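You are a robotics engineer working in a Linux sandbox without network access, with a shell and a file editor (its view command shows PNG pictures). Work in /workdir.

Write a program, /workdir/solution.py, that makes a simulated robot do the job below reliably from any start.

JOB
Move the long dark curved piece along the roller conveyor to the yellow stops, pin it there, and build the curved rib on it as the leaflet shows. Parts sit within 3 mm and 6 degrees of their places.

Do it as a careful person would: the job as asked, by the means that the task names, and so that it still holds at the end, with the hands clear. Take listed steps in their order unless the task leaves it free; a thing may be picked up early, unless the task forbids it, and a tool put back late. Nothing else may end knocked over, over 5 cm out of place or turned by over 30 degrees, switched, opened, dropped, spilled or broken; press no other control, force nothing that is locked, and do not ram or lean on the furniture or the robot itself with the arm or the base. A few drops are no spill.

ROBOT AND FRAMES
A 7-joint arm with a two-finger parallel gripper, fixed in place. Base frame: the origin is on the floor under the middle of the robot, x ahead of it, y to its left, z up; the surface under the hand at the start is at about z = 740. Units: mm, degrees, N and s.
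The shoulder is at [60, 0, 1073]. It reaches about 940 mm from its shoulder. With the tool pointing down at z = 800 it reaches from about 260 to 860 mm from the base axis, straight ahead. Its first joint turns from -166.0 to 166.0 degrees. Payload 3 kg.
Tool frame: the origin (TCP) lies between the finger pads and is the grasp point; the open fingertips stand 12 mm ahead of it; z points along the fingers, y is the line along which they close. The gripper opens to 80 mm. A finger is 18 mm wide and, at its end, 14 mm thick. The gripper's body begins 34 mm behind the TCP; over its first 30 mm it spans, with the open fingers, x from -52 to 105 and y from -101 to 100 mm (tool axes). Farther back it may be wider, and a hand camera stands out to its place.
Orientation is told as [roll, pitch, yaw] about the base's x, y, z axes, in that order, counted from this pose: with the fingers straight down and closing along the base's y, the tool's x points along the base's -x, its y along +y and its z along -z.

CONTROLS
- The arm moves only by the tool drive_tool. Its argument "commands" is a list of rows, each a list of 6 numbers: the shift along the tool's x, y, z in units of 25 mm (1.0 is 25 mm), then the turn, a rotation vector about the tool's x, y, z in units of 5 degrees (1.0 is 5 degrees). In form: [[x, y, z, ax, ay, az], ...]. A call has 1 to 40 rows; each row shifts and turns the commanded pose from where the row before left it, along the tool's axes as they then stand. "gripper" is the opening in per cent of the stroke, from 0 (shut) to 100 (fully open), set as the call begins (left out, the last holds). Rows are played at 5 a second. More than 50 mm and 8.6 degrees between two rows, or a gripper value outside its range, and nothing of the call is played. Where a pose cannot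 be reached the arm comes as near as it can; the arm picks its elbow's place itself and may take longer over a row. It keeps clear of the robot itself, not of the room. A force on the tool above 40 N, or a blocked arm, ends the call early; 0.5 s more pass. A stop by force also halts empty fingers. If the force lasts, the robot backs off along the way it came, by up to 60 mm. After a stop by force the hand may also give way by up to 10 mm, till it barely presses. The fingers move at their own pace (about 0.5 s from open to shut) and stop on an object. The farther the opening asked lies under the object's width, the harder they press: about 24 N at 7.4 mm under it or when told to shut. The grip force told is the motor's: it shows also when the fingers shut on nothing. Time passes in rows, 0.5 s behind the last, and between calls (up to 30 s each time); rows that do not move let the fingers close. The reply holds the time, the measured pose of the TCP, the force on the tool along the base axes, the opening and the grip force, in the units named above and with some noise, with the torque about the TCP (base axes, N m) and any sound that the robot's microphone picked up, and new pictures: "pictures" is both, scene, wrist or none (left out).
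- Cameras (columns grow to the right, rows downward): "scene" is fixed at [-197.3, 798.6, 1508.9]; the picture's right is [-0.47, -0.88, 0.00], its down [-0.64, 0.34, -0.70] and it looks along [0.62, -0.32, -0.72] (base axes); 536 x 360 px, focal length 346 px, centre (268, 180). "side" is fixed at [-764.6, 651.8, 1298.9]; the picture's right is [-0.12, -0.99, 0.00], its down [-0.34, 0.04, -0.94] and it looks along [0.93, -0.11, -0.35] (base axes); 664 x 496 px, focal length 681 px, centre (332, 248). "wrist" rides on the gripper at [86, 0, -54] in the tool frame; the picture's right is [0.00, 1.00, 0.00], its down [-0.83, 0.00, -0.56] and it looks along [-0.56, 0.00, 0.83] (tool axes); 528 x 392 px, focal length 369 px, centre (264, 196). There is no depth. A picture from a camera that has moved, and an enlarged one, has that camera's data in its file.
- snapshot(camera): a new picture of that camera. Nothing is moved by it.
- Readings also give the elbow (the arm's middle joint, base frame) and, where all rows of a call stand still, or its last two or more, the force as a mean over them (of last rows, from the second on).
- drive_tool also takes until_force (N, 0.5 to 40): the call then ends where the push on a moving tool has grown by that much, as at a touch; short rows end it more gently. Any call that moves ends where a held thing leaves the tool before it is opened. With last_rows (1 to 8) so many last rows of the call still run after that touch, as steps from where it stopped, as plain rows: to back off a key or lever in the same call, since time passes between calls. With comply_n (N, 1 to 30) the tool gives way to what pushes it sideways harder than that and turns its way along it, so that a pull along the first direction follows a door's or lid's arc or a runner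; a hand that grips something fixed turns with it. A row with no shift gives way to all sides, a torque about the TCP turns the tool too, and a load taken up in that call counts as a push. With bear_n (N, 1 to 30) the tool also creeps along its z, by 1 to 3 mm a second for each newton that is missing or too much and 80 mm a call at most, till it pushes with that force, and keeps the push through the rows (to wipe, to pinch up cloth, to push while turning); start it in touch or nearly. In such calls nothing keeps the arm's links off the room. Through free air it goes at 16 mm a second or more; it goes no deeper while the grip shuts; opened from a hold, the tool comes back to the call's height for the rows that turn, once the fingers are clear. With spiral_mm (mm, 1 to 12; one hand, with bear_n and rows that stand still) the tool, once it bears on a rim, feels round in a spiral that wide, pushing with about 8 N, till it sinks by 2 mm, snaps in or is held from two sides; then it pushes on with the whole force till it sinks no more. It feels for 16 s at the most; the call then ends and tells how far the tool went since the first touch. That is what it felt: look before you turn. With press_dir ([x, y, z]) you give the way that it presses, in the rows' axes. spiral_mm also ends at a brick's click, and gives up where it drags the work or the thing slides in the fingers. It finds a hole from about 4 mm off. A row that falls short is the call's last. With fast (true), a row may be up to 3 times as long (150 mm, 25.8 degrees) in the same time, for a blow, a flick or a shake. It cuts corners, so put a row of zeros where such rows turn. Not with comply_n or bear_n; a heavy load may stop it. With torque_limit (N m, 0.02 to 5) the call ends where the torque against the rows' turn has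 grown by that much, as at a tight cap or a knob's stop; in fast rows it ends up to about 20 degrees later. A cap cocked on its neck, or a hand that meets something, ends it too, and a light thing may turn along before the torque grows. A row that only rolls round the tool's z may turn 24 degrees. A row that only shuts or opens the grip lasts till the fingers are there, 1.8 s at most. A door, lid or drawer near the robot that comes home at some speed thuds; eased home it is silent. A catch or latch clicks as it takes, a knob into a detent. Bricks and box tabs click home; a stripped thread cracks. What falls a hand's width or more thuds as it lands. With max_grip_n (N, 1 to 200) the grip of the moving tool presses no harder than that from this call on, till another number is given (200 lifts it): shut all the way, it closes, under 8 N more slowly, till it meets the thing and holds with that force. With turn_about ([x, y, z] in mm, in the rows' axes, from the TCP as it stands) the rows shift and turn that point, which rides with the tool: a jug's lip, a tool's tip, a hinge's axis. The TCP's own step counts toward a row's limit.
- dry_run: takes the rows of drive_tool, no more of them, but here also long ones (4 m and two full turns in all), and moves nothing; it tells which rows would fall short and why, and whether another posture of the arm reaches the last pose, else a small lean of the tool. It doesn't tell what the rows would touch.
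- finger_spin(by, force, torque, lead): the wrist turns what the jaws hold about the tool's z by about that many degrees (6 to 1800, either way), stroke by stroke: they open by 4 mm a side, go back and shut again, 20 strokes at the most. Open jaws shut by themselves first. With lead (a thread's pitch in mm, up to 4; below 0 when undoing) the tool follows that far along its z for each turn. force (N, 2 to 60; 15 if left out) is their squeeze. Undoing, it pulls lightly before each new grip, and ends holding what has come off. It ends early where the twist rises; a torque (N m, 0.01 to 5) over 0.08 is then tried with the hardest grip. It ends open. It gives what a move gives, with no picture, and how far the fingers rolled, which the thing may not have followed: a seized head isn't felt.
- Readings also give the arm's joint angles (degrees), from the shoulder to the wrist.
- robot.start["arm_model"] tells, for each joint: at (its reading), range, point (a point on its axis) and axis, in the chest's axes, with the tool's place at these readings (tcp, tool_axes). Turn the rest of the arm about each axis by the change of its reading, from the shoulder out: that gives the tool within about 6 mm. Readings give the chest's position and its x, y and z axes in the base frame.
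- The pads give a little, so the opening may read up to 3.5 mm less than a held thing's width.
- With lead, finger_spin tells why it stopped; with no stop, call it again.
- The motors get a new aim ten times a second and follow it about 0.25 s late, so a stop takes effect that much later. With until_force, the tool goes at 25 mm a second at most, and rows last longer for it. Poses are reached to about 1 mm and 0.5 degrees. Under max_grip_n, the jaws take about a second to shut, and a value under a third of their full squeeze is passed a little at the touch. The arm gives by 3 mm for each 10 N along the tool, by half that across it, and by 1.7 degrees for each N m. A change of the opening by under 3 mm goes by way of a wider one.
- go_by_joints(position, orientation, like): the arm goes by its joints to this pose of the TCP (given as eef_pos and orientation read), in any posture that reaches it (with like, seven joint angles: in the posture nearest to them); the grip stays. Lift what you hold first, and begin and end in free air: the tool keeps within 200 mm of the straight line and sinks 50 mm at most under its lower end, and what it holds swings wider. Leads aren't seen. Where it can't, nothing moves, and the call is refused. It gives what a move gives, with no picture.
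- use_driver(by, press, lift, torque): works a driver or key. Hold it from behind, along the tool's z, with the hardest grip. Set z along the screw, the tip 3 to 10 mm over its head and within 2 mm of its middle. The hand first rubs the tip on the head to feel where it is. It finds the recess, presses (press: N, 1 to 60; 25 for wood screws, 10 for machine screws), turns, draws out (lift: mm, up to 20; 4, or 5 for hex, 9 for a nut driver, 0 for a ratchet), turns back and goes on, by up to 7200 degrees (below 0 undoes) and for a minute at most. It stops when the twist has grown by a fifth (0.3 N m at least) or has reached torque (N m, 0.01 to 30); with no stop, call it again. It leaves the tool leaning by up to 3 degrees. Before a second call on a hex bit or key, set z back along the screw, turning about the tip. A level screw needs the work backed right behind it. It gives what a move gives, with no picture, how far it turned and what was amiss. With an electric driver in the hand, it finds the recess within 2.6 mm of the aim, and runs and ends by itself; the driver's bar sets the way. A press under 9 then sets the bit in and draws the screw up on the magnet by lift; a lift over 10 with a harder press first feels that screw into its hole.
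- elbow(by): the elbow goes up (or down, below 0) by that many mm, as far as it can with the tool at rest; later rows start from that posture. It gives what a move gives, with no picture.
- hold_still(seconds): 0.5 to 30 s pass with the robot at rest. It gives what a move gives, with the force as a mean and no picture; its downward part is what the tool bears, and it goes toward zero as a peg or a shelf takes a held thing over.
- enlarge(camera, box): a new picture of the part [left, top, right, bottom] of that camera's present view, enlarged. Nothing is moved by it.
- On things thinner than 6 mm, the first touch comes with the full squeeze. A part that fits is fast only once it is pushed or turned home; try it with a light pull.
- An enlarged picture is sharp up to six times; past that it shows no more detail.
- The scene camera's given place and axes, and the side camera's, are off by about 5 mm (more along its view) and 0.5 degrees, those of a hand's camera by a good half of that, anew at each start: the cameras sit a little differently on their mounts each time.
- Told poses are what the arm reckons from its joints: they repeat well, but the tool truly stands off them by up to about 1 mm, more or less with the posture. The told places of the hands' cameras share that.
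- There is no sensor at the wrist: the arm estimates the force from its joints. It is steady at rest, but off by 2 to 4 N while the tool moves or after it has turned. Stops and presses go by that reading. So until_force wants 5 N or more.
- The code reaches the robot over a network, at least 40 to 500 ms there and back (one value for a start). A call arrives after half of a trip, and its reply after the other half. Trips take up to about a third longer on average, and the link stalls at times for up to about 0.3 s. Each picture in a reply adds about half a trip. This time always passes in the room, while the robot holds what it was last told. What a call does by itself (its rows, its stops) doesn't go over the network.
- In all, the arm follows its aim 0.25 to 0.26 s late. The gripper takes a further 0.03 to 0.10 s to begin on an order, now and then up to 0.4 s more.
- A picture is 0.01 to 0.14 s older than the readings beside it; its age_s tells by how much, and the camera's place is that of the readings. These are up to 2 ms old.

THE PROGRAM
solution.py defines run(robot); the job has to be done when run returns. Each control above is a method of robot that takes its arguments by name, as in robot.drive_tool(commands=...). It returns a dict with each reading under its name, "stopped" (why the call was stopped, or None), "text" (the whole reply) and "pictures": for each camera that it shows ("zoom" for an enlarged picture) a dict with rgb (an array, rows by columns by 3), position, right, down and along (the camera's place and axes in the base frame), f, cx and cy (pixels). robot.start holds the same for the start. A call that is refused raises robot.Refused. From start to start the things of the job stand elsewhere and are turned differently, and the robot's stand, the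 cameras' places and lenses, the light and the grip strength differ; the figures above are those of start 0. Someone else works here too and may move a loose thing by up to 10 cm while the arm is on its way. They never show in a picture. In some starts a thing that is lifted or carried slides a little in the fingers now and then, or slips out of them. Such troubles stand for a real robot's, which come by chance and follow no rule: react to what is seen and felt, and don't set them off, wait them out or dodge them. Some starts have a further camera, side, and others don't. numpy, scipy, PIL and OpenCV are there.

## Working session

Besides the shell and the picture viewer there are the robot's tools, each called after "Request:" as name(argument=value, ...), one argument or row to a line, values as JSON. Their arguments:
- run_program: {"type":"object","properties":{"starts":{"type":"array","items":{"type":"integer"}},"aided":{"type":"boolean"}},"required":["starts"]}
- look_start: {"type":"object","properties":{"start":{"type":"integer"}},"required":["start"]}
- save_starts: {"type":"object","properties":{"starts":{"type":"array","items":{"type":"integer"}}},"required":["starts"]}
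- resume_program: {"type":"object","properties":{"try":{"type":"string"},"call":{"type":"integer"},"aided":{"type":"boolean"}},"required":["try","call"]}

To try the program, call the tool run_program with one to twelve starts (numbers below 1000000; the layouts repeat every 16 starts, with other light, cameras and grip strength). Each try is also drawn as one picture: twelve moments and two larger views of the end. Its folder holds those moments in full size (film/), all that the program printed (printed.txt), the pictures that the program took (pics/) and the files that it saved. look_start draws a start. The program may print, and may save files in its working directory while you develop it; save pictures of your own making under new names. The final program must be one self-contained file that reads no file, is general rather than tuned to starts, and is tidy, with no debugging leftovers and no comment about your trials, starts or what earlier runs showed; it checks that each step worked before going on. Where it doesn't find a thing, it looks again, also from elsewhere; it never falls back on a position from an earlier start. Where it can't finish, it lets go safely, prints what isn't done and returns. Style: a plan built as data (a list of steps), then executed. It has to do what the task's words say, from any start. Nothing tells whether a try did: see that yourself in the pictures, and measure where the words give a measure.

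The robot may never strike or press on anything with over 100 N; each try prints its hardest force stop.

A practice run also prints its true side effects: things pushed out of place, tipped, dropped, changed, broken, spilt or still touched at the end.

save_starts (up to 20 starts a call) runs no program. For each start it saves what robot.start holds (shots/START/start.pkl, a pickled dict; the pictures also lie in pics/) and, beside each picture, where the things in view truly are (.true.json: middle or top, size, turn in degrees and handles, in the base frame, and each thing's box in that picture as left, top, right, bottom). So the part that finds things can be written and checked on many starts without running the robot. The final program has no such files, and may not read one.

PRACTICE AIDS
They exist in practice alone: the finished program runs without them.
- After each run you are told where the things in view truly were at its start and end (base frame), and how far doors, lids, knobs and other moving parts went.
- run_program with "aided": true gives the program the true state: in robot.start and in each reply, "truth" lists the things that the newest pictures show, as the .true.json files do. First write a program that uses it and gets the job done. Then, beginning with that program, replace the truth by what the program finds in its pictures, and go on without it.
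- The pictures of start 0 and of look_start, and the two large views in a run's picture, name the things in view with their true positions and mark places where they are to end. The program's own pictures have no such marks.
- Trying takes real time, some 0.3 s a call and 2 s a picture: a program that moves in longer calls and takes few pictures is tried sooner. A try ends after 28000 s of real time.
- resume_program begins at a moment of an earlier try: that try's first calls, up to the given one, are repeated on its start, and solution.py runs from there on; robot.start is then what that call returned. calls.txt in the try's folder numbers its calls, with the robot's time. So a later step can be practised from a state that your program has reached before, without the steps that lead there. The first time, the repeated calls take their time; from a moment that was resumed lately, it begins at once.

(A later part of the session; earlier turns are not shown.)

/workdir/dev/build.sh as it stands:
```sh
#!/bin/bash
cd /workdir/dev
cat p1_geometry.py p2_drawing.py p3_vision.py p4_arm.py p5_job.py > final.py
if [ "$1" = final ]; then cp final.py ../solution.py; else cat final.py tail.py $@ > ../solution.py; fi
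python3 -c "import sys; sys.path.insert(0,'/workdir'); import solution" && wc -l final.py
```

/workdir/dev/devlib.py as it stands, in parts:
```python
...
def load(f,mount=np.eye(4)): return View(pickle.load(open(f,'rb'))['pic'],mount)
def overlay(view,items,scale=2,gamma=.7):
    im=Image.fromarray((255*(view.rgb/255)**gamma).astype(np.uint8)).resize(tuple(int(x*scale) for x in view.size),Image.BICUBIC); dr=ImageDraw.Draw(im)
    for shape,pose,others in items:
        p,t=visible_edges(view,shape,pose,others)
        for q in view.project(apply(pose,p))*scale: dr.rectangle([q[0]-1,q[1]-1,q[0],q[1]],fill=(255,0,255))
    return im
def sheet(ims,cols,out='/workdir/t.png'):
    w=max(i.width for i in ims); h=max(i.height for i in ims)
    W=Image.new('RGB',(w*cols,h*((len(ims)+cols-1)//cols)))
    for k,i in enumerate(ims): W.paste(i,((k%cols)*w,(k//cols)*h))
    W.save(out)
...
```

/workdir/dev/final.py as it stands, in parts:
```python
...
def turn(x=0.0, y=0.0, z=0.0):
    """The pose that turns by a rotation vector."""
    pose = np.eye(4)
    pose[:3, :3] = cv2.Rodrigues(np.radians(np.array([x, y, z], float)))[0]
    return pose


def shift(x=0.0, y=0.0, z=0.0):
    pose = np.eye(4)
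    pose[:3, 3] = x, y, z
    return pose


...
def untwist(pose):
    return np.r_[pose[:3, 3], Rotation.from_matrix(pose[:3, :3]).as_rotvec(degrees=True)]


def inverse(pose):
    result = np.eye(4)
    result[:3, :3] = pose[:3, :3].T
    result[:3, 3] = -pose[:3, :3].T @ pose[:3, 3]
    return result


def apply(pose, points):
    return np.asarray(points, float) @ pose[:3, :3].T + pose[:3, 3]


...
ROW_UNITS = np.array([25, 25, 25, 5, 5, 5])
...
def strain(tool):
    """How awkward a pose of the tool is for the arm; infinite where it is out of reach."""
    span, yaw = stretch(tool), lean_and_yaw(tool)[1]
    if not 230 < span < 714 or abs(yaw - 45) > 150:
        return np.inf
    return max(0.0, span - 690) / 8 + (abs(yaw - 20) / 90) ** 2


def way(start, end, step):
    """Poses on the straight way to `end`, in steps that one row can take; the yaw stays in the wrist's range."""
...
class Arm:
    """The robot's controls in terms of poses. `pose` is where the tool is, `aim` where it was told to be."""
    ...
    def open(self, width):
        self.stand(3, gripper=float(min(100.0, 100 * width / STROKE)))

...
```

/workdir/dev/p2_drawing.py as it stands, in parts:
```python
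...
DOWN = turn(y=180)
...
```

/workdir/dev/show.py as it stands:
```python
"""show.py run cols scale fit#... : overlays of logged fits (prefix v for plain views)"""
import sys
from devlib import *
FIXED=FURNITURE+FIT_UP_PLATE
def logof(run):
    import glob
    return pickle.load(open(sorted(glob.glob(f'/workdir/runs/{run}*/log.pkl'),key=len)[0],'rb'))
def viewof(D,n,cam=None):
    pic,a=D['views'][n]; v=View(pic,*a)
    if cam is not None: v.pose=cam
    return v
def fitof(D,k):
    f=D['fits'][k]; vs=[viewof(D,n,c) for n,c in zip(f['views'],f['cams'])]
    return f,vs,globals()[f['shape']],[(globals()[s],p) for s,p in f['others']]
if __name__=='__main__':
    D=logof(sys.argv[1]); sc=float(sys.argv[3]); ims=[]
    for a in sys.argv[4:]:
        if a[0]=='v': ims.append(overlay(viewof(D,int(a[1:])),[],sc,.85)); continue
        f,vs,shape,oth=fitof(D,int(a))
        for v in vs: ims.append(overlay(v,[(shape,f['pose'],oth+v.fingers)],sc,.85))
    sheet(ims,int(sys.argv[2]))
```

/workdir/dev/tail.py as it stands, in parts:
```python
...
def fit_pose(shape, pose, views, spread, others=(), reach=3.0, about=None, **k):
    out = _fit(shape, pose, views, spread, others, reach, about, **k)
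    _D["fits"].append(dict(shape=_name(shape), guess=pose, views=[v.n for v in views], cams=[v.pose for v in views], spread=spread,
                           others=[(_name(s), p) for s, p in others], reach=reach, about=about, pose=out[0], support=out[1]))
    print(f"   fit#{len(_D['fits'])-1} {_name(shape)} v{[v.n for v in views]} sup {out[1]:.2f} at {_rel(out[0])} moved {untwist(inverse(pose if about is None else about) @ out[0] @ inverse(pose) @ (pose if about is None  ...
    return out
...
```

```bash
cd /workdir/dev && python3 - <<'E'
from show import *
ims=[]
for r in (5,10,14,12):
    D=logof(f'016_start{r}'); ims.append(overlay(viewof(D,len(D['views'])-1),[],1.4,.85))
    for c in D['calls'][-3:]:
        print(r,c['text'].replace('\n',' | ')[:700]); print()
sheet(ims,2)
E
ls ../runs/016_start10/film; tail -5 ../runs/016_start10/calls.txt | cut -c1-400
```

```text
5 t: 445.2 | eef_pos: [560.2, 205.1, 793.8] | orientation: [-0.1, -0.1, -45.2] | force: [0.1, 1.2, -0.1] | torque: [0.01, -0.13, -0.25] | width: 33.8 | finger_force: 30.9 | joint angles: [28.6, 27.4, -5.6, 128.1, 5.8, 24.7, 63.6] | elbow: [256.0, 97.1, 1316.0] | joints allow a turn about the tool's z of: [90.0, -320.0] | chest position: [-0.1, 0.1, 1072.9] | chest axes: [[1.0, 0.0, 0.0], [0.0, 1.0, 0.0], [0.0, 0.0, 1.0]]

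5 t: 449.2 | eef_pos: [669.6, 322.1, 886.4] | orientation: [0.0, 0.2, 32.6] | force: [-1.2, 5.9, -3.2] | torque: [-0.45, 0.13, 0.03] | width: 0.0 | finger_force: 23.2 | joint angles: [20.7, 37.0, 8.4, 93.3, -6.6, 50.4, -1.0] | elbow: [294.0, 101.9, 1275.8] | joints allow a turn about the tool's z of: [150.0, -230.0] | chest position: [-0.0, 0.3, 1072.9] | chest axes: [[1.0, 0.0001, -0.0001], [-0.0001, 1.0, -0.0001], [0.0001, 0.0001, 1.0]] | stopped in row 15: the held thing left the tool; the commanded pose is now the measured one

5 t: 450.0 | eef_pos: [669.6, 321.9, 886.7] | orientation: [0.0, 0.1, 32.6] | force: [-0.6, 7.0, -2.6] | mean force: [-0.76, 6.64, -2.43] | torque: [-0.53, 0.11, 0.17] | width: 0.0 | finger_force: 23.1 | joint angles: [20.8, 36.9, 8.4, 93.3, -6.6, 50.4, -0.9] | elbow: [293.9, 102.0, 1277.0] | joints allow a turn about the tool's z of: [150.0, -230.0] | chest position: [-0.1, 0.1, 1072.9] | chest axes: [[1.0, 0.0, 0.0], [0.0, 1.0, 0.0], [0.0, 0.0, 1.0]]

10 t: 412.2 | eef_pos: [525.4, 378.7, 779.3] | orientation: [0.0, -0.1, 134.9] | force: [2.2, 0.3, -2.1] | torque: [0.09, 0.21, -0.17] | width: 33.4 | finger_force: 34.1 | joint angles: [27.6, 36.6, 11.1, 114.5, -13.0, 30.0, -87.0] | elbow: [277.1, 130.9, 1278.0] | joints allow a turn about the tool's z of: [250.0, -150.0] | chest position: [-0.1, -0.2, 1073.0] | chest axes: [[1.0, 0.0, 0.0], [0.0, 1.0, 0.0], [0.0, 0.0, 1.0]]

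10 t: 415.0 | eef_pos: [551.9, 413.4, 849.0] | orientation: [0.4, -0.1, 116.0] | force: [0.9, -1.7, 2.1] | torque: [0.16, 0.0, 0.09] | width: 0.0 | finger_force: 25.7 | joint angles: [31.9, 33.5, 8.7, 105.8, -7.0, 41.6, -71.6] | elbow: [258.9, 139.0, 1291.0] | joints allow a turn about the tool's z of: [220.0, -160.0] | chest position: [-0.2, -0.3, 1073.0] | chest axes: [[1.0, 0.0, 0.0001], [0.0, 1.0, 0.0001], [-0.0001, -0.0001, 1.0]] | heard: thud | stopped in row 7: the held thing left the tool; the commanded pose is now the measured one

10 t: 416.0 | eef_pos: [552.0, 412.9, 849.1] | orientation: [0.4, -0.1, 116.1] | force: [0.1, -1.1, 1.4] | mean force: [0.01, -1.4, 1.26] | torque: [0.17, -0.13, 0.03] | width: 0.0 | finger_force: 25.6 | joint angles: [31.8, 33.5, 8.7, 105.9, -7.0, 41.5, -71.7] | elbow: [259.0, 138.2, 1292.0] | joints allow a turn about the tool's z of: [220.0, -160.0] | chest position: [-0.1, -0.2, 1073.0] | chest axes: [[1.0, 0.0, 0.0], [0.0, 1.0, 0.0], [0.0, 0.0, 1.0]] | heard: thud, thud, thud

14 t: 298.4 | eef_pos: [182.2, 565.5, 774.3] | orientation: [0.0, -0.1, 139.4] | force: [0.7, 0.2, -5.4] | torque: [-0.05, -0.11, -0.26] | width: 33.9 | finger_force: 29.7 | joint angles: [64.8, 35.0, 12.0, 119.1, -14.9, 27.3, -51.3] | elbow: [150.0, 231.1, 1285.9] | joints allow a turn about the tool's z of: [220.0, -180.0] | chest position: [-0.0, 0.1, 1073.1] | chest axes: [[1.0, 0.0, 0.0], [0.0, 1.0, -0.0001], [0.0, 0.0001, 1.0]]

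14 t: 301.5 | eef_pos: [495.6, 403.1, 840.2] | orientation: [-0.2, -0.2, 136.0] | force: [1.7, -0.2, -1.2] | torque: [0.03, 0.1, -0.12] | width: 0.0 | finger_force: 22.2 | joint angles: [31.9, 27.9, 10.8, 117.9, -8.5, 34.8, -87.5] | elbow: [238.0, 129.0, 1313.8] | joints allow a turn about the tool's z of: [250.0, -150.0] | chest position: [0.1, -0.3, 1073.1] | chest axes: [[1.0, -0.0002, 0.0], [0.0002, 1.0, 0.0002], [0.0, -0.0002, 1.0]] | stopped in row 11: the held thing left the tool; the commanded pose is now the measured one

14 t: 302.3 | eef_pos: [493.0, 405.3, 840.1] | orientation: [-0.2, -0.2, 136.2] | force: [1.2, 1.5, -1.6] | mean force: [1.5, 1.03, -1.26] | torque: [-0.21, -0.05, -0.16] | width: 0.0 | finger_force: 21.5 | joint angles: [32.1, 27.8, 10.9, 118.0, -8.5, 34.7, -87.4] | elbow: [237.1, 129.9, 1315.1] | joints allow a turn about the tool's z of: [250.0, -150.0] | chest position: [-0.0, -0.0, 1073.1] | chest axes: [[1.0, 0.0, 0.0], [0.0, 1.0, 0.0], [0.0, 0.0, 1.0]]

12 t: 854.9 | eef_pos: [687.4, 411.3, 892.7] | orientation: [0.0, -0.1, 45.0] | force: [-0.8, -1.0, -0.3] | torque: [0.08, -0.38, 0.33] | width: 33.3 | finger_force: 28.1 | joint angles: [23.6, 48.7, 13.9, 72.6, -12.1, 60.0, -6.0] | elbow: [318.1, 134.7, 1221.0] | joints allow a turn about the tool's z of: [140.0, -220.0] | chest position: [0.1, -0.0, 1072.9] | chest axes: [[1.0, 0.0, 0.0], [0.0, 1.0, 0.0], [0.0, 0.0, 1.0]]

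12 t: 855.8 | eef_pos: [687.5, 411.0, 892.9] | orientation: [0.0, -0.1, 45.0] | force: [-0.1, -2.0, -0.4] | mean force: [-0.2, -1.95, -0.34] | torque: [0.24, -0.23, 0.29] | width: 33.3 | finger_force: 27.9 | joint angles: [23.6, 48.7, 13.9, 72.6, -12.1, 60.0, -6.0] | elbow: [318.0, 134.1, 1221.0] | joints allow a turn about the tool's z of: [140.0, -220.0] | chest position: [0.1, -0.0, 1072.9] | chest axes: [[1.0, 0.0, 0.0], [0.0, 1.0, 0.0], [0.0, 0.0, 1.0]]

12 t: 856.8 | eef_pos: [687.5, 411.0, 892.9] | orientation: [0.0, -0.1, 45.0] | force: [-0.5, -1.4, -0.5] | mean force: [-0.52, -1.63, -0.31] | torque: [0.18, -0.26, 0.3] | width: 33.3 | finger_force: 27.9 | joint angles: [23.6, 48.7, 13.9, 72.6, -12.1, 60.0, -6.0] | elbow: [318.0, 134.1, 1221.0] | joints allow a turn about the tool's z of: [140.0, -220.0] | chest position: [0.1, -0.0, 1072.9] | chest axes: [[1.0, 0.0, 0.0], [0.0, 1.0, 0.0], [0.0, 0.0, 1.0]]

00_0s.png
01_22s.png
02_64s.png
03_84s.png
04_110s.png
05_133s.png
06_167s.png
07_197s.png
08_243s.png
09_284s.png
10_365s.png
11_416s.png
165 409.0 s drive_tool
166 410.7 s drive_tool
167 412.2 s drive_tool
168 415.0 s drive_tool
169 416.0 s drive_tool
```

View /workdir/t.png

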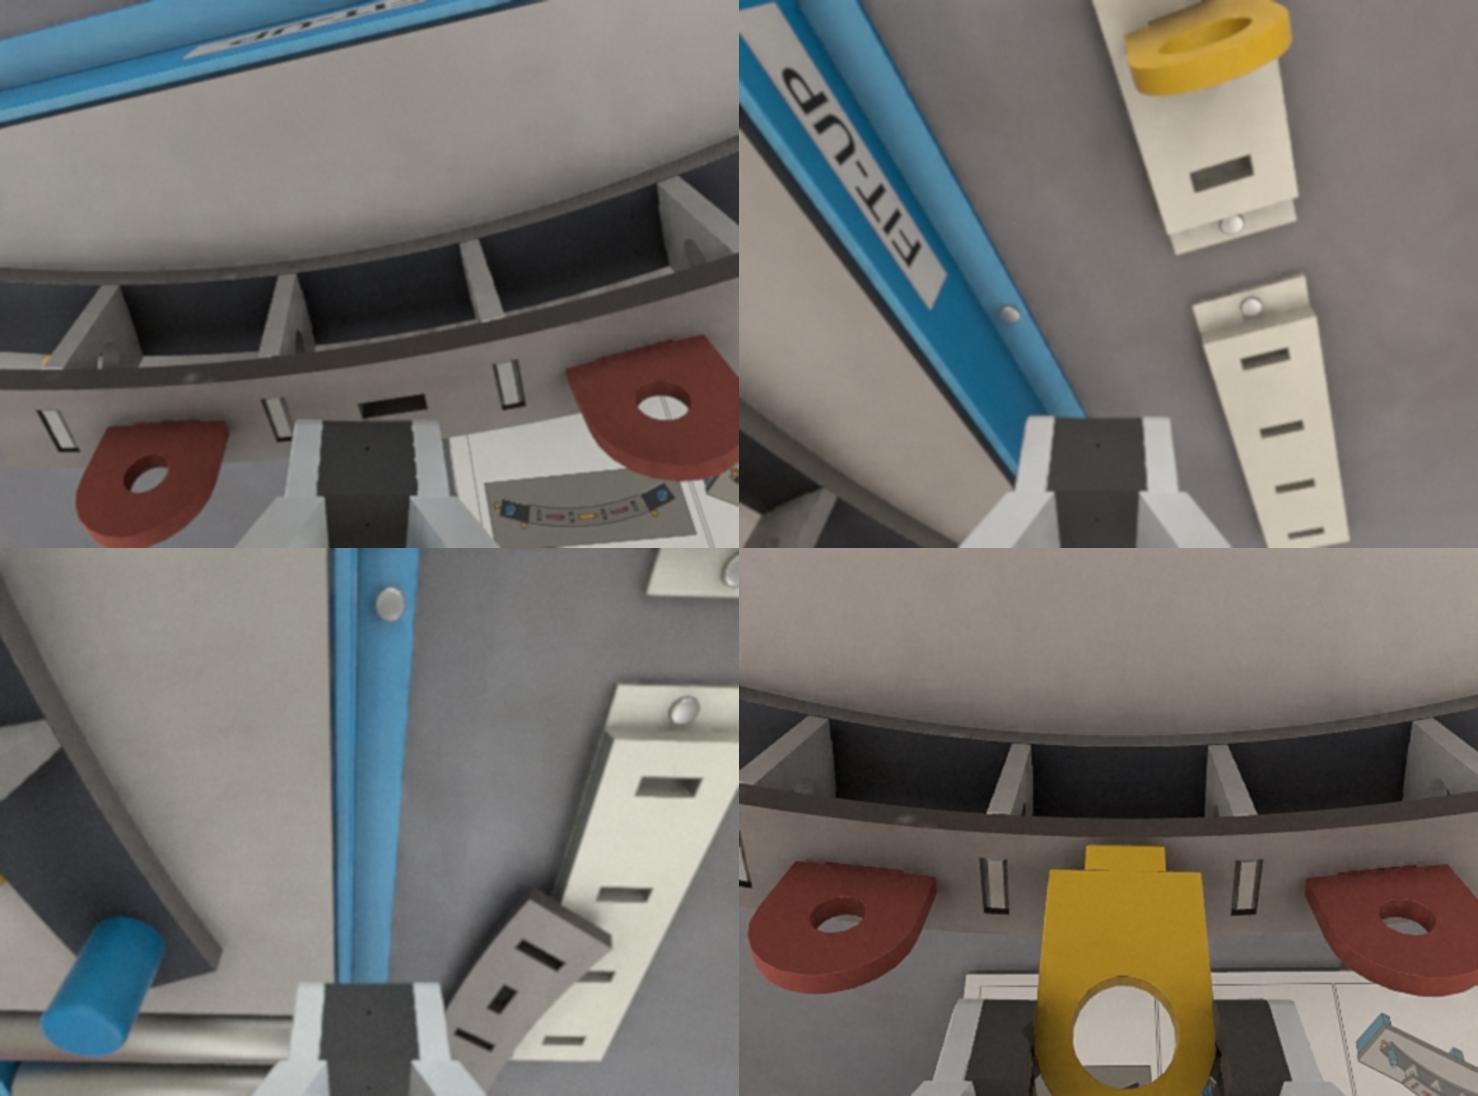

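View /workdir/runs/016_start10/film.png

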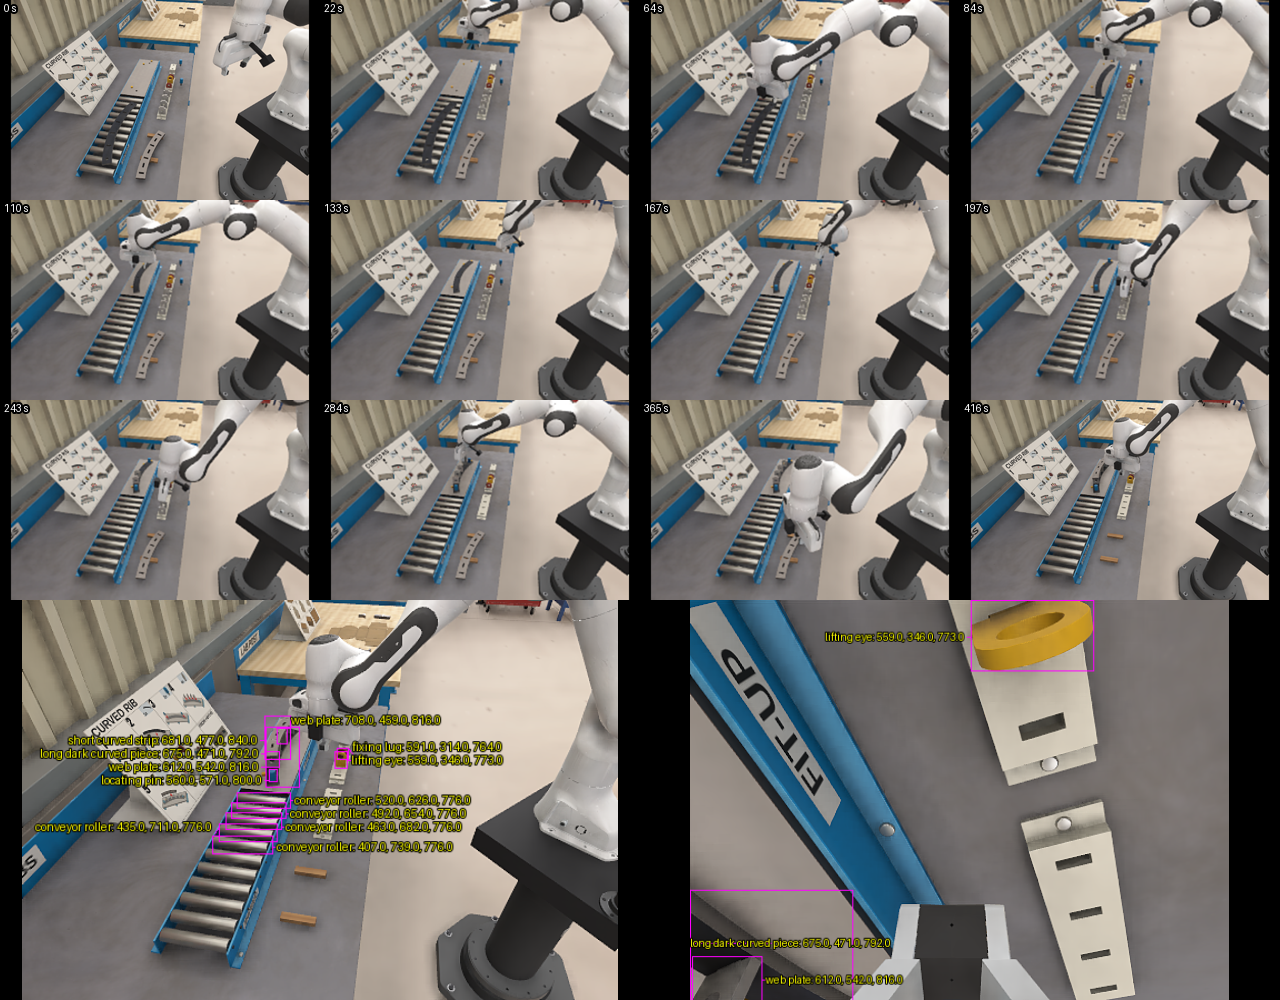

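```bash
cd /workdir/dev && cat > a2.py <<'E'
from show import *
np.set_printoptions(precision=2,suppress=True,linewidth=200)
D=logof('016_start12'); f,vs,shape,oth=fitof(D,119); v=vs[0]
for dz in (0,5,10,15,20):
    g=v.tool@shift(z=dz)@inverse(v.tool)@f['guess']
    p,s=fit_pose(shape,g,vs,(3,1,4,1,5,1),oth,4.0,v.tool)
    print(dz,round(s,2),untwist(inverse(v.tool)@p@inverse(f['guess'])@v.tool))
for c in D['calls'][-6:]:
    print(c['t'],c['eef_pos'],c['width'],c['finger_force'],[t for t in (c.get('truth') or []) if 'eye' in str(t)])
import glob
for r in sorted(glob.glob('/workdir/runs/01[56]_*')):
    D=pickle.load(open(r+'/log.pkl','rb'))
    out=[]
    for f in D['fits']:
        if f['about'] is not None:
            m=untwist(inverse(f['about'])@f['pose']@inverse(f['guess'])@f['about'])
            if f['support']<.7 or abs(m).max()>1.3: out.append((f['shape'],round(f['support'],2),m))
    print(r[-10:],out)
E
python3 a2.py
```

```text
0 0.27 [-0.51 -0.41  0.67  0.07  1.59 -0.  ]
5 0.22 [-0.7  -0.42  4.58  0.21  1.55 -0.  ]
10 0.36 [ 2.29 -0.03 11.77  0.79  2.04 -0.05]
15 0.42 [ 1.01 -0.2  15.13  0.76  4.82  0.01]
20 0.39 [ 3.08  0.06 18.32  0.84  1.95 -0.15]
847.8 [558.4, 276.9, 778.3] 47.4 0.0 [{'name': 'lifting eye', 'centre': [559.0, 276.0, 773.0], 'size': [34.0, 6.0, 58.0], 'yaw': 45.0, 'tilt': 0, 'foot_top_z': [743.0, 802.0]}]
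849.3 [558.4, 277.0, 778.1] 33.6 28.4 [{'name': 'lifting eye', 'centre': [559.0, 276.0, 773.0], 'size': [34.0, 6.0, 58.0], 'yaw': 45.0, 'tilt': 0, 'foot_top_z': [743.0, 802.0]}]
850.6 [559.0, 277.1, 793.4] 33.3 27.6 [{'name': 'lifting eye', 'centre': [560.0, 277.0, 773.0], 'size': [34.0, 6.0, 58.0], 'yaw': 45.0, 'tilt': 1, 'foot_top_z': [743.0, 803.0]}]
854.9 [687.4, 411.3, 892.7] 33.3 28.1 [{'name': 'lifting eye', 'centre': [684.0, 408.0, 873.0], 'size': [34.0, 6.0, 58.0], 'yaw': -46.0, 'tilt': 21, 'foot_top_z': [844.0, 902.0]}]
855.8 [687.5, 411.0, 892.9] 33.3 27.9 [{'name': 'lifting eye', 'centre': [684.0, 408.0, 873.0], 'size': [34.0, 6.0, 58.0], 'yaw': -46.0, 'tilt': 21, 'foot_top_z': [844.0, 902.0]}]
856.8 [687.5, 411.0, 892.9] 33.3 27.9 [{'name': 'lifting eye', 'centre': [684.0, 408.0, 873.0], 'size': [34.0, 6.0, 58.0], 'yaw': -46.0, 'tilt': 21, 'foot_top_z': [844.0, 902.0]}]
015_start1 [('PIN_SHAPE', 0.74, array([-0.1 ,  0.16, -1.42, -0.11,  0.07, -0.  ]))]
15_start12 []
015_start2 []
015_start3 []
015_start8 [('WEB_SHAPE', 0.67, array([-0.08,  0.73,  0.34,  0.45, -0.23, -0.01]))]
015_start9 [('PIN_SHAPE', 0.69, array([-0.04,  0.61,  0.06,  0.01,  0.03,  0.01]))]
16_start10 []
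16_start11 [('PIN_SHAPE', 0.69, array([-0.19, -0.09, -0.42,  0.06, -0.26,  0.  ])), ('PIN_SHAPE', 0.66, array([-0.04,  0.01, -0.04, -0.02, -0.01, -0.  ]))]
16_start12 [('STRIP_SHAPE', 0.51, array([-0.43, -0.05,  0.46,  0.09, -0.84,  0.08])), ('EYE_SHAPE', 0.24, array([ 0.  , -0.39,  0.45,  0.05,  0.07,  0.  ]))]
16_start13 []
16_start14 []
16_start15 []
016_start4 []
016_start5 [('WEB_SHAPE', 0.9, array([-0.12,  0.31, -1.33,  0.97, -0.33, -0.12]))]
016_start6 []
016_start7 []
016_start9 [('PIN_SHAPE', 0.91, array([ 0.2 ,  0.89,  1.48,  0.03, -0.28,  0.13]))]
```

```bash
cd /workdir/dev && cat > a3.py <<'E'
from show import *
for r,name in ((10,'lug'),(5,'eye'),(14,'strip'),(12,'strip')):
    D=logof(f'016_start{r}')
    calls=D['calls'][-5:] if (r,name)!=(12,'strip') else [c for c in D['calls'] if 33<c['width']<35 and c['t']>400][:9]
    for c in calls:
        print(r,c['t'],c['eef_pos'],c['width'],c['finger_force'],[(t['centre'],t['yaw'],t['tilt']) for t in (c.get('truth') or []) if name in t['name']])
E
python3 a3.py; grep -n "t4[34][0-9] " ../runs/016_start5/printed.txt | cut -c1-150 | tail -8
```

```text
10 409.0 [525.5, 379.1, 764.7] 47.8 0.1 [([526.0, 379.0, 764.0], 45.0, 0), ([591.0, 314.0, 764.0], 45.0, 0)]
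10 410.7 [525.5, 379.0, 764.7] 33.4 34.1 [([526.0, 379.0, 764.0], 45.0, 0), ([591.0, 314.0, 764.0], 45.0, 0)]
10 412.2 [525.4, 378.7, 779.3] 33.4 34.1 [([526.0, 378.0, 778.0], 45.0, 0), ([591.0, 314.0, 764.0], 45.0, 0)]
10 415.0 [551.9, 413.4, 849.0] 0.0 25.7 [([505.0, 364.0, 335.0], -132.0, 165), ([591.0, 314.0, 764.0], 45.0, 0)]
10 416.0 [552.0, 412.9, 849.1] 0.0 25.6 [([899.0, 790.0, 52.0], -109.0, 149), ([591.0, 314.0, 764.0], 45.0, 0)]
5 442.7 [559.7, 204.5, 778.7] 47.3 0.0 [([559.0, 205.0, 773.0], 45.0, 0)]
5 444.0 [559.7, 204.4, 778.7] 33.8 31.4 [([559.0, 205.0, 773.0], 45.0, 0)]
5 445.2 [560.2, 205.1, 793.8] 33.8 30.9 [([559.0, 206.0, 788.0], 45.0, 0)]
5 449.2 [669.6, 322.1, 886.4] 0.0 23.2 [([622.0, 155.0, 749.0], -36.0, 90)]
5 450.0 [669.6, 321.9, 886.7] 0.0 23.1 [([622.0, 155.0, 749.0], -36.0, 90)]
14 295.8 [181.7, 565.6, 759.9] 47.7 0.1 [([176.0, 560.0, 756.0], -41.0, 0)]
14 297.2 [181.7, 565.7, 760.0] 33.9 30.3 [([177.0, 560.0, 756.0], -41.0, 0)]
14 298.4 [182.2, 565.5, 774.3] 33.9 29.7 [([177.0, 560.0, 770.0], -41.0, 1)]
14 301.5 [495.6, 403.1, 840.2] 0.0 22.2 [([342.0, 479.0, 752.0], -52.0, 21)]
14 302.3 [493.0, 405.3, 840.1] 0.0 21.5 [([342.0, 479.0, 752.0], -52.0, 21)]
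12 775.5 [207.4, 583.9, 765.3] 34.6 28.1 [([205.0, 581.0, 754.0], -47.0, 24)]
12 776.8 [207.6, 584.0, 780.5] 34.6 28.0 [([205.0, 581.0, 769.0], -47.0, 24)]
12 780.7 [651.9, 375.6, 869.5] 34.6 28.0 [([647.0, 370.0, 859.0], -46.0, 10)]
12 781.6 [651.7, 375.8, 869.6] 34.6 28.3 [([647.0, 370.0, 860.0], -46.0, 10)]
12 783.9 [686.4, 411.0, 859.9] 34.6 28.1 [([682.0, 405.0, 850.0], -46.0, 10)]
12 785.7 [686.7, 411.2, 850.6] 33.9 25.6 [([683.0, 405.0, 841.0], -45.0, 2)]
12 799.6 [525.5, 309.3, 764.3] 33.6 27.9 [([682.0, 405.0, 840.0], -45.0, 0)]
12 800.9 [525.1, 309.1, 779.1] 33.6 27.9 [([682.0, 405.0, 840.0], -45.0, 0)]
12 804.9 [638.8, 454.2, 878.5] 33.6 27.7 [([682.0, 405.0, 840.0], -45.0, 0)]
289:  c191 t435 [ 63.35  25.09 119.81] lean 0.1 yaw 13.3 st 644 w 47.3 f [-0.1  0.9  1.3]  
290:  c192 t438 [   5.79 -158.29   40.31] lean 0.2 yaw -67.3 st 453 w 47.3 f [ 2.4 -5.2  1.7]  
291:  c193 t439 [   5.79 -158.15   40.21] lean 0.1 yaw -67.2 st 454 w 47.3 f [ 2.2 -5.1  1.4]  
293:  c194 t440 [   5.86 -158.36   20.51] lean 0.1 yaw -67.2 st 456 w 47.3 f [ 1.8 -4.3  0.9]  
294:  c195 t443 [   6.   -158.22   -9.29] lean 0.1 yaw -67.2 st 460 w 47.3 f [ 1.2 -1.   2.6]  
295:  c196 t444 [   6.08 -158.29   -9.29] lean 0.1 yaw -67.5 st 460 w 33.8 f [ 1.1 -1.3  2.2]  
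296:  c197 t445 [   5.93 -157.44    5.81] lean 0.1 yaw -67.5 st 459 w 33.8 f [ 0.1  1.2 -0.1]  
297:  c198 t449 [ 0.5   2.65 98.41] lean 0.2 yaw 4.7 st 603 w 0.0 f [-1.2  5.9 -3.2] stopped in row 15: the held thing left the tool; t 
```

```bash
cd /workdir/dev && cat > a4.py <<'E'
from show import *
import glob,sys
for r in sorted(glob.glob('/workdir/runs/%s_*'%sys.argv[1])):
    D=pickle.load(open(r+'/log.pkl','rb'))
    known={}
    for i,c in enumerate(D['calls']):
        for t in c.get('truth') or []:
            if 'roller' in t['name'] or 'leaflet' in t['name']: continue
            p=np.array(t['centre']); L=known.setdefault(t['name'],[])
            if not any(np.linalg.norm(p-q)<4 for q in L):
                if i>0 and np.linalg.norm(p-c['eef_pos'])>60 and 'long' not in t['name'] and p[2]<780: print(r[-8:],i,c['t'],t['name'],p,t['tilt'],c['eef_pos'])
                L.append(p)
E
python3 a4.py 016; grep -v "^  c" ../runs/016_start12/printed.txt | grep -A30 "== strip" | cut -c1-150 | head -40;  grep -v "^  c" ../runs/016_start6/printed.txt | grep -A8 "== strip" | cut -c1-150 | head -9; grep -v "^  c" ../runs/016_start13/printed.txt | grep  "PIN" | cut -c1-150 | head -12
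```

```text
_start10 168 415.0 fixing lug [505. 364. 335.] 165 [551.9, 413.4, 849.0]
_start10 169 416.0 fixing lug [899. 790.  52.] 149 [552.0, 412.9, 849.1]
_start14 145 301.5 short curved strip [342. 479. 752.] 21 [495.6, 403.1, 840.2]
6_start5 198 449.2 lifting eye [622. 155. 749.] 90 [669.6, 322.1, 886.4]
== strip (call 132, cpu 47)
   fit#40 STRIP_SHAPE v[39] sup 0.75 at [-460.71 -187.5   -47.58    0.51    1.15   -1.35] moved [ 0.44  0.35  0.42  0.49  1.15 -0.29]
   fit#41 STRIP_SHAPE v[39] sup 0.53 at [-527.46 -190.46  -49.5     1.62    2.24    6.83] moved [-1.22  0.35 -1.5   1.74  2.15  0.66]
   fit#42 STRIP_SHAPE v[39] sup 0.49 at [-396.82 -193.56  -49.65   -1.34   -0.26   -9.15] moved [ 0.7   0.05 -1.65 -1.31 -0.37  0.59]
   fit#43 STRIP_SHAPE v[39] sup 0.43 at [-416.75 -190.5   -46.66    2.41    0.29   -6.63] moved [-0.85  0.06  1.34  2.38  0.43  0.22]
   fit#44 STRIP_SHAPE v[39] sup 0.72 at [-460.52 -187.5   -34.96    2.72    0.46   -1.21] moved [-0.48  0.43  1.04  2.71  0.49 -0.15]
   fit#45 STRIP_SHAPE v[39] sup 0.54 at [-397.03 -193.17  -35.8     0.98    1.69   -9.07] moved [-0.11  1.11  0.2   0.83  1.77  0.67]
   fit#46 STRIP_SHAPE v[39] sup 0.51 at [-524.35 -190.64  -34.73    2.61    0.      6.81] moved [-0.65  0.2   1.27  2.6  -0.14  0.64]
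   fit#47 STRIP_SHAPE v[39, 40] sup 0.69 at [-460.17 -186.42  -34.96   11.65    0.11   -1.31] moved [ 0.32  1.09 -0.04  8.94 -0.26 -0.06]
   fit#48 STRIP_SHAPE v[39, 41] sup 0.49 at [-396.87 -192.11  -36.35    8.33    1.91   -9.15] moved [ 0.01  1.07 -0.56  7.3   0.79  0.01]
   fit#49 STRIP_SHAPE v[39, 42] sup 0.47 at [-524.28 -189.51  -36.1     9.03   -1.31    6.75] moved [ 0.2   1.05 -1.42  6.33 -1.69 -0.02]
   fit#50 STRIP_SHAPE v[43] sup 0.75 at [-460.53 -187.36  -46.81   -0.19    1.34   -1.31] moved [ 0.96 -0.33  1.19 -0.21  1.34 -0.25]
   fit#51 STRIP_SHAPE v[43] sup 0.53 at [-526.99 -190.27  -49.19    0.81    1.82    6.75] moved [-1.13  0.41 -1.19  0.9   1.77  0.58]
   fit#52 STRIP_SHAPE v[43] sup 0.50 at [-396.82 -193.25  -50.47   -1.44    0.01   -9.12] moved [ 0.3   0.16 -2.47 -1.43 -0.11  0.62]
   fit#53 STRIP_SHAPE v[43] sup 0.45 at [-416.56 -190.51  -46.86    0.47    0.15   -6.61] moved [-1.03 -0.09  1.14  0.46  0.18  0.23]
   fit#54 STRIP_SHAPE v[43] sup 0.71 at [-460.61 -187.26  -35.3     2.09    0.23   -1.19] moved [ 0.45  0.5   0.7   2.09  0.25 -0.13]
   fit#55 STRIP_SHAPE v[43] sup 0.54 at [-396.93 -192.89  -35.97    0.96    1.48   -9.05] moved [ 0.42  0.57  0.04  0.85  1.54 -0.76]
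   fit#56 STRIP_SHAPE v[43] sup 0.51 at [-524.62 -190.37  -35.4     3.02   -0.08    6.83] moved [-1.3   0.35  0.6   3.01 -0.25  0.66]
   fit#57 STRIP_SHAPE v[43, 44] sup 0.70 at [-460.19 -186.07  -35.15   12.7     0.07   -1.33] moved [ 0.39  1.2   0.11 10.61 -0.05 -0.12]
   fit#58 STRIP_SHAPE v[43, 45] sup 0.49 at [-396.83 -191.78  -36.94    8.63    2.09   -9.14] moved [-0.05  1.1  -0.99  7.59  1.21 -0.01]
   fit#59 STRIP_SHAPE v[43, 46] sup 0.49 at [-524.21 -189.03  -36.83   10.25   -1.35    6.69] moved [ 0.56  1.21 -1.5   7.13 -1.69 -0.1 ]
   fit#60 STRIP_SHAPE v[48] sup 0.51 at [-524.58 -190.81  -36.23    5.25   -0.05    6.29] moved [ 0.36  0.79 -0.23  5.23 -0.33  0.12]
   fit#61 STRIP_SHAPE v[48, 49] sup 0.60 at [-524.34 -188.57  -37.07   24.87   -1.92    6.84] moved [ 0.48  2.12 -1.04 19.48 -2.91  0.72]
   fit#62 STRIP_SHAPE v[50] sup 0.70 at [-465.61 -187.72  -50.49    0.77    2.17   -1.41] moved [-1.93  0.62 -2.49  0.75  2.18 -0.35]
   fit#63 STRIP_SHAPE v[50] sup 0.72 at [-461.62 -188.44  -35.31    1.4     3.64   -0.4 ] moved [-1.96  1.3   0.69  1.41  3.64 -0.78]
   fit#64 STRIP_SHAPE v[56] sup 0.33 at [ 72.56 289.93 -47.95  -2.41  -2.46  97.32] moved [ 0.18 -0.4   0.05 -3.04  0.16  0.26]
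!! trouble: no short curved strip is to be seen
strip: no short curved strip is to be seen
== strip (call 169, cpu 235)
   fit#65 STRIP_SHAPE v[58] sup 0.73 at [-460.74 -187.67  -46.65    0.4     1.11   -1.35] moved [ 1.23 -0.17  1.35  0.39  1.11 -0.29]
   fit#66 STRIP_SHAPE v[58] sup 0.53 at [-524.86 -190.42  -49.43    0.46    2.44    6.52] moved [ 0.72 -0.18 -1.43  0.59  2.41  0.35]
   fit#67 STRIP_SHAPE v[58] sup 0.50 at [-396.74 -193.84  -49.19   -1.63   -1.1    -9.3 ] moved [-0.53 -0.09 -1.19 -1.52 -1.23  0.44]
   fit#68 STRIP_SHAPE v[58] sup 0.42 at [-507.9  -188.73  -48.3     2.1     2.58    4.4 ] moved [-0.67  0.23 -0.3   2.2   2.49 -0.32]
   fit#69 STRIP_SHAPE v[58] sup 0.71 at [-460.83 -187.5   -36.72    3.72   -1.77   -1.14] moved [-0.75  0.67 -0.72  3.74 -1.74 -0.08]
   fit#70 STRIP_SHAPE v[58] sup 0.54 at [-397.17 -193.37  -35.61    0.97    1.75   -9.08] moved [-0.21  1.16  0.39  0.82  1.82  0.66]
   fit#71 STRIP_SHAPE v[58] sup 0.50 at [-524.7  -190.83  -34.97    2.44   -0.28    6.8 ] moved [-0.94  0.3   1.03  2.42 -0.41  0.63]
   fit#72 STRIP_SHAPE v[58, 59] sup 0.49 at [-396.87 -192.21  -36.47    8.05    1.76   -9.18] moved [ 0.14  1.17 -0.87  7.05  0.58 -0.  ]
   fit#73 STRIP_SHAPE v[58, 60] sup 0.48 at [-524.12 -189.55  -36.09    9.53   -1.5     6.7 ] moved [ 0.71  1.15 -1.18  6.99 -1.64 -0.07]
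   fit#74 STRIP_SHAPE v[61] sup 0.73 at [-460.5  -187.62  -47.17    0.04    1.33   -1.34] moved [ 1.    0.37  0.83  0.02  1.33 -0.28]
   fit#75 STRIP_SHAPE v[61] sup 0.54 at [-527.13 -190.39  -49.48    1.95    1.81    6.74] moved [-1.3  -0.15 -1.48  2.04  1.7   0.56]
== strip (call 132, cpu 42)
   fit#41 STRIP_SHAPE v[39] sup 0.81 at [-432.82 -202.48  -44.44   -0.86    0.15   -0.49] moved [-0.02  0.02  3.56 -0.86  0.14  0.6 ]
   fit#42 STRIP_SHAPE v[39] sup 0.59 at [-367.94 -207.47  -48.47    0.19   -1.21   -8.61] moved [ 0.51  0.08 -0.47  0.27 -1.19 -0.28]
   fit#43 STRIP_SHAPE v[39] sup 0.54 at [-497.98 -206.39  -48.71    0.2     1.79    7.64] moved [-0.88 -0.28 -0.71  0.32  1.77  0.06]
   fit#44 STRIP_SHAPE v[39] sup 0.36 at [-477.59 -204.27  -45.68   -0.5     0.58    5.13] moved [ 0.42 -0.41  2.32 -0.47  0.6   0.44]
   fit#45 STRIP_SHAPE v[39] sup 0.83 at [-432.81 -202.57  -42.5    -1.19    0.14   -0.5 ] moved [-0.61 -0.29 -6.5  -1.19  0.13  0.6 ]
   fit#46 STRIP_SHAPE v[39] sup 0.57 at [-496.83 -206.66  -41.04   -1.78    2.06    7.62] moved [-1.   -0.02 -5.04 -1.64  2.18  0.04]
   fit#47 STRIP_SHAPE v[39] sup 0.60 at [-368.95 -207.69  -42.63   -1.5    -0.66   -8.55] moved [ 0.37 -0.36 -6.63 -1.45 -0.76 -0.22]
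   fit#48 STRIP_SHAPE v[39, 40] sup 0.86 at [-432.88 -200.73  -39.77   16.16   -0.04   -0.48] moved [-0.09  1.78  2.77 17.35 -0.11  0.04]
   fit#10 PIN_SHAPE v[18] sup 0.86 at [ -85.79 -216.12  -28.93    1.09    1.97   44.39] moved [-0.18  0.68 -0.93  1.72  1.37 -0.64]
   fit#11 PIN_SHAPE v[18] sup 0.45 at [ 173.15 -125.37  -28.24   -2.44    0.89   44.99] moved [-0.98  0.61 -0.24 -1.86  1.71 -0.04]
   fit#12 PIN_SHAPE v[18] sup 0.44 at [182.79 -86.24 -28.38  -1.13  -0.6   45.02] moved [-0.48  0.45 -0.38 -1.24 -0.12 -0.01]
   fit#13 PIN_SHAPE v[18] sup 0.45 at [ 36.76 -69.94 -28.21  -0.6    0.47  45.14] moved [-1.15  1.28 -0.21 -0.36  0.65  0.11]
   fit#14 PIN_SHAPE v[18] sup 0.66 at [ 188.08 -105.89  -39.15   69.47   68.71  -69.84] moved [ 0.6   0.13  0.7  -0.   -0.35  0.05]
   fit#15 PIN_SHAPE v[18, 19] sup 0.86 at [ -85.21 -216.    -28.87    0.53   -0.22   44.09] moved [ 0.49 -0.31  0.08 -1.31 -1.78 -0.3 ]
   fit#16 PIN_SHAPE v[18, 20] sup 0.79 at [ 187.5  -105.84  -38.73   69.16   69.36  -68.48] moved [-0.42 -0.58 -0.04 -1.16  0.5   0.37]
   fit#17 PIN_SHAPE v[21] sup 0.85 at [ -85.12 -215.34  -28.96   -0.      0.     44.02] moved [ 0.53  0.41 -0.09  0.    0.   -0.06]
   fit#18 PIN_SHAPE v[22] sup 0.80 at [-153.63    1.21   41.49    0.05    0.29   64.85] moved [-0.   -0.08 -0.11 -0.04 -0.09  0.  ]
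   fit#20 PIN_SHAPE v[23] sup 0.83 at [-153.23    0.5     7.31    0.16   -0.27   64.92] moved [ 0.02 -0.37 -0.84 -0.01 -0.29 -0.01]
```

```bash
cd /workdir/dev && python3 - <<'E'
import pickle
s=pickle.load(open('/workdir/shots/0/start.pkl','rb'))
print(s.keys()); print(s['arm_model'])
E
cat > x_dry.py <<'E'

def run(robot):
    arm=Arm(robot); first=True
    for r,z in ((380,760),(480,760),(600,760),(720,760),(600,840),(720,840),(820,840)):
        for lean in (38,52):
            line=''
            for az in range(0,360,45):
                for side in (1,-1):
                    p=apply(turn(z=35),[r,0,z])
                    tool=shift(*p)@turn(z=35+az)@turn(y=-lean)@turn(z=90-90*side)@DOWN
                    if strain(tool)==np.inf: line+='.'; continue
                    poses=[arm.aim]+way(arm.aim,tool,60)
                    rep=robot.dry_run(commands=[(untwist(inverse(a)@b)/ROW_UNITS).tolist() for a,b in zip(poses,poses[1:])][:40])
                    ok='short' not in rep['text']
                    if first or (not ok and r==480): print(az,side,{k:v for k,v in rep.items()}); first=False
                    line+='+' if ok else 'X'
                line+=' '
            print('R',r,z,lean,line)
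E
./build.sh x_dry.py
```

```text
dict_keys(['stopped', 'text', 't', 'eef_pos', 'orientation', 'force', 'torque', 'width', 'finger_force', 'joint angles', 'elbow', 'chest position', 'chest axes', 'pictures', 'arm_model'])
{'at': [33.8, -19.74, 1.94, 138.47, 0.74, 61.27, 35.3], 'range': [[-164.0, 164.0], [-99.0, 99.0], [-164.0, 164.0], [6.0, 174.0], [-164.0, 164.0], [-33.0, 179.0], [-209.0, 119.0]], 'point': [[60.0, 0.0, 0.0], [60.0, 0.0, 0.0], [-28.7, -59.4, 297.4], [34.3, -13.9, 325.3], [341.0, 204.3, 213.0], [341.0, 204.3, 213.0], [412.8, 255.1, 106.0]], 'axis': [[0.0, 0.0, 1.0], [-0.5563, 0.831, 0.0], [-0.2806, -0.1878, 0.9413], [-0.5824, 0.8128, -0.0114], [0.7159, 0.5062, -0.4809], [-0.5774, 0.8165, 0.0], [-0.0001, -0.0001, -1.0]], 'slides': [False, False, False, False, False, False, False], 'tcp': [412.8, 255.1, 6.0], 'tool_axes': [[-1.0, 0.0007, 0.0001], [0.0007, 1.0, -0.0001], [-0.0001, -0.0001, -1.0]]}
1047 final.py
```

Request:
run_program(
  starts=[0],
)

```text
start 0: the program ran to its end; ended at 13 s after 170 calls; force stops 0; side effects: none; picture: runs/017_start0/film.png
truly, at the start (base frame, mm): long dark curved piece middle [327.0, 730.0, 792.0], turned -45.0 degrees; short curved strip middle [153.0, 597.0, 744.0], turned -50.0 degrees; web plate middle [333.0, 501.0, 771.0], turned 45.0 degrees; web plate middle [366.0, 469.0, 771.0], turned 45.0 degrees; web plate middle [398.0, 436.0, 771.0], turned 45.0 degrees; web plate middle [431.0, 404.0, 771.0], turned 45.0 degrees; fixing lug middle [491.0, 344.0, 764.0], turned 45.0 degrees; lifting eye middle [523.0, 311.0, 773.0], turned 45.0 degrees; fixing lug middle [556.0, 278.0, 764.0], turned 45.0 degrees; locating pin middle [623.0, 265.0, 764.0], turned -60.0 degrees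; locating pin middle [556.0, 178.0, 764.0], turned -176.0 degrees
truly, at the end (base frame, mm): long dark curved piece middle [327.0, 730.0, 792.0], turned -45.0 degrees; short curved strip middle [153.0, 597.0, 744.0], turned -50.0 degrees; web plate middle [333.0, 501.0, 771.0], turned 45.0 degrees; web plate middle [366.0, 469.0, 771.0], turned 45.0 degrees; web plate middle [398.0, 436.0, 771.0], turned 45.0 degrees; web plate middle [431.0, 404.0, 771.0], turned 45.0 degrees; fixing lug middle [491.0, 344.0, 764.0], turned 45.0 degrees; lifting eye middle [523.0, 311.0, 773.0], turned 45.0 degrees; fixing lug middle [556.0, 278.0, 764.0], turned 45.0 degrees; locating pin middle [623.0, 265.0, 764.0], turned -60.0 degrees; locating pin middle [556.0, 178.0, 764.0], turned -176.0 degrees
  c0 t0 [ 412.8  255.1 1079. ] lean 0.0 yaw -36.0 st 407 w 79.9 f [0. 0. 0.]  
0 1 {'stopped': None, 'text': 'every row is in reach', 'every row is in reach': '', 'pictures': {}}
R 380 760 38 ++ +. ++ ++ ++ .+ ++ ++ 
R 380 760 52 XX +. ++ ++ ++ .+ ++ ++ 
R 480 760 38 ++ +. ++ ++ ++ .+ ++ ++ 
0 1 {'stopped': None, 'text': 'would fall short: row 11 (row 11: joint 5 at its end (1 is at the shoulder); short by 27.0 mm and 5.0 degrees; no clear posture reaches the last pose from here; it does with the tool turned by [-8.0, -5.0, -12.0] degrees about the base axes)', 'would fall short': 'row 11 (row 11: joint 5 at its end (1 is at the shoulder); short by 27.0 mm and 5.0 degrees; no clear posture reaches the last pose from here; it does with the tool turned by [-8.0, -5.0, -12.0] degrees about the base axes)', 'pictures': {}}
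0 -1 {'stopped': None, 'text': 'would fall short: row 32, 33, 34 (row 32: joint 5 at its end (1 is at the shoulder); short by 7.0 mm and 5.0 degrees; no clear posture reaches the last pose from here; it does with the tool turned by [8.0, 5.0, 12.0] degrees about the base axes)', 'would fall short': 'row 32, 33, 34 (row 32: joint 5 at its end (1 is at the shoulder); short by 7.0 mm and 5.0 degrees; no clear posture reaches the last pose from here; it does with the tool turned by [8.0, 5.0, 12.0] degrees about the base axes)', 'pictures': {}}
R 480 760 52 XX +. ++ ++ ++ .+ ++ ++ 
R 600 760 38 ++ +. ++ ++ ++ .+ ++ ++ 
R 600 760 52 ++ +. ++ ++ ++ .+ ++ ++ 
R 720 760 38 ++ +. ++ ++ .. .+ ++ ++ 
R 720 760 52 ++ +. ++ .. .. .. ++ ++ 
R 600 840 38 ++ +. ++ ++ ++ .+ ++ ++ 
R 600 840 52 ++ +. ++ ++ ++ .+ ++ ++ 
R 720 840 38 ++ +. ++ ++ .. .+ ++ ++ 
R 720 840 52 ++ +. ++ .. .. .. ++ ++ 
R 820 840 38 ++ +. ++ .. .. .. ++ ++ 
R 820 840 52 ++ +. ++ .. .. .. .. ++
```

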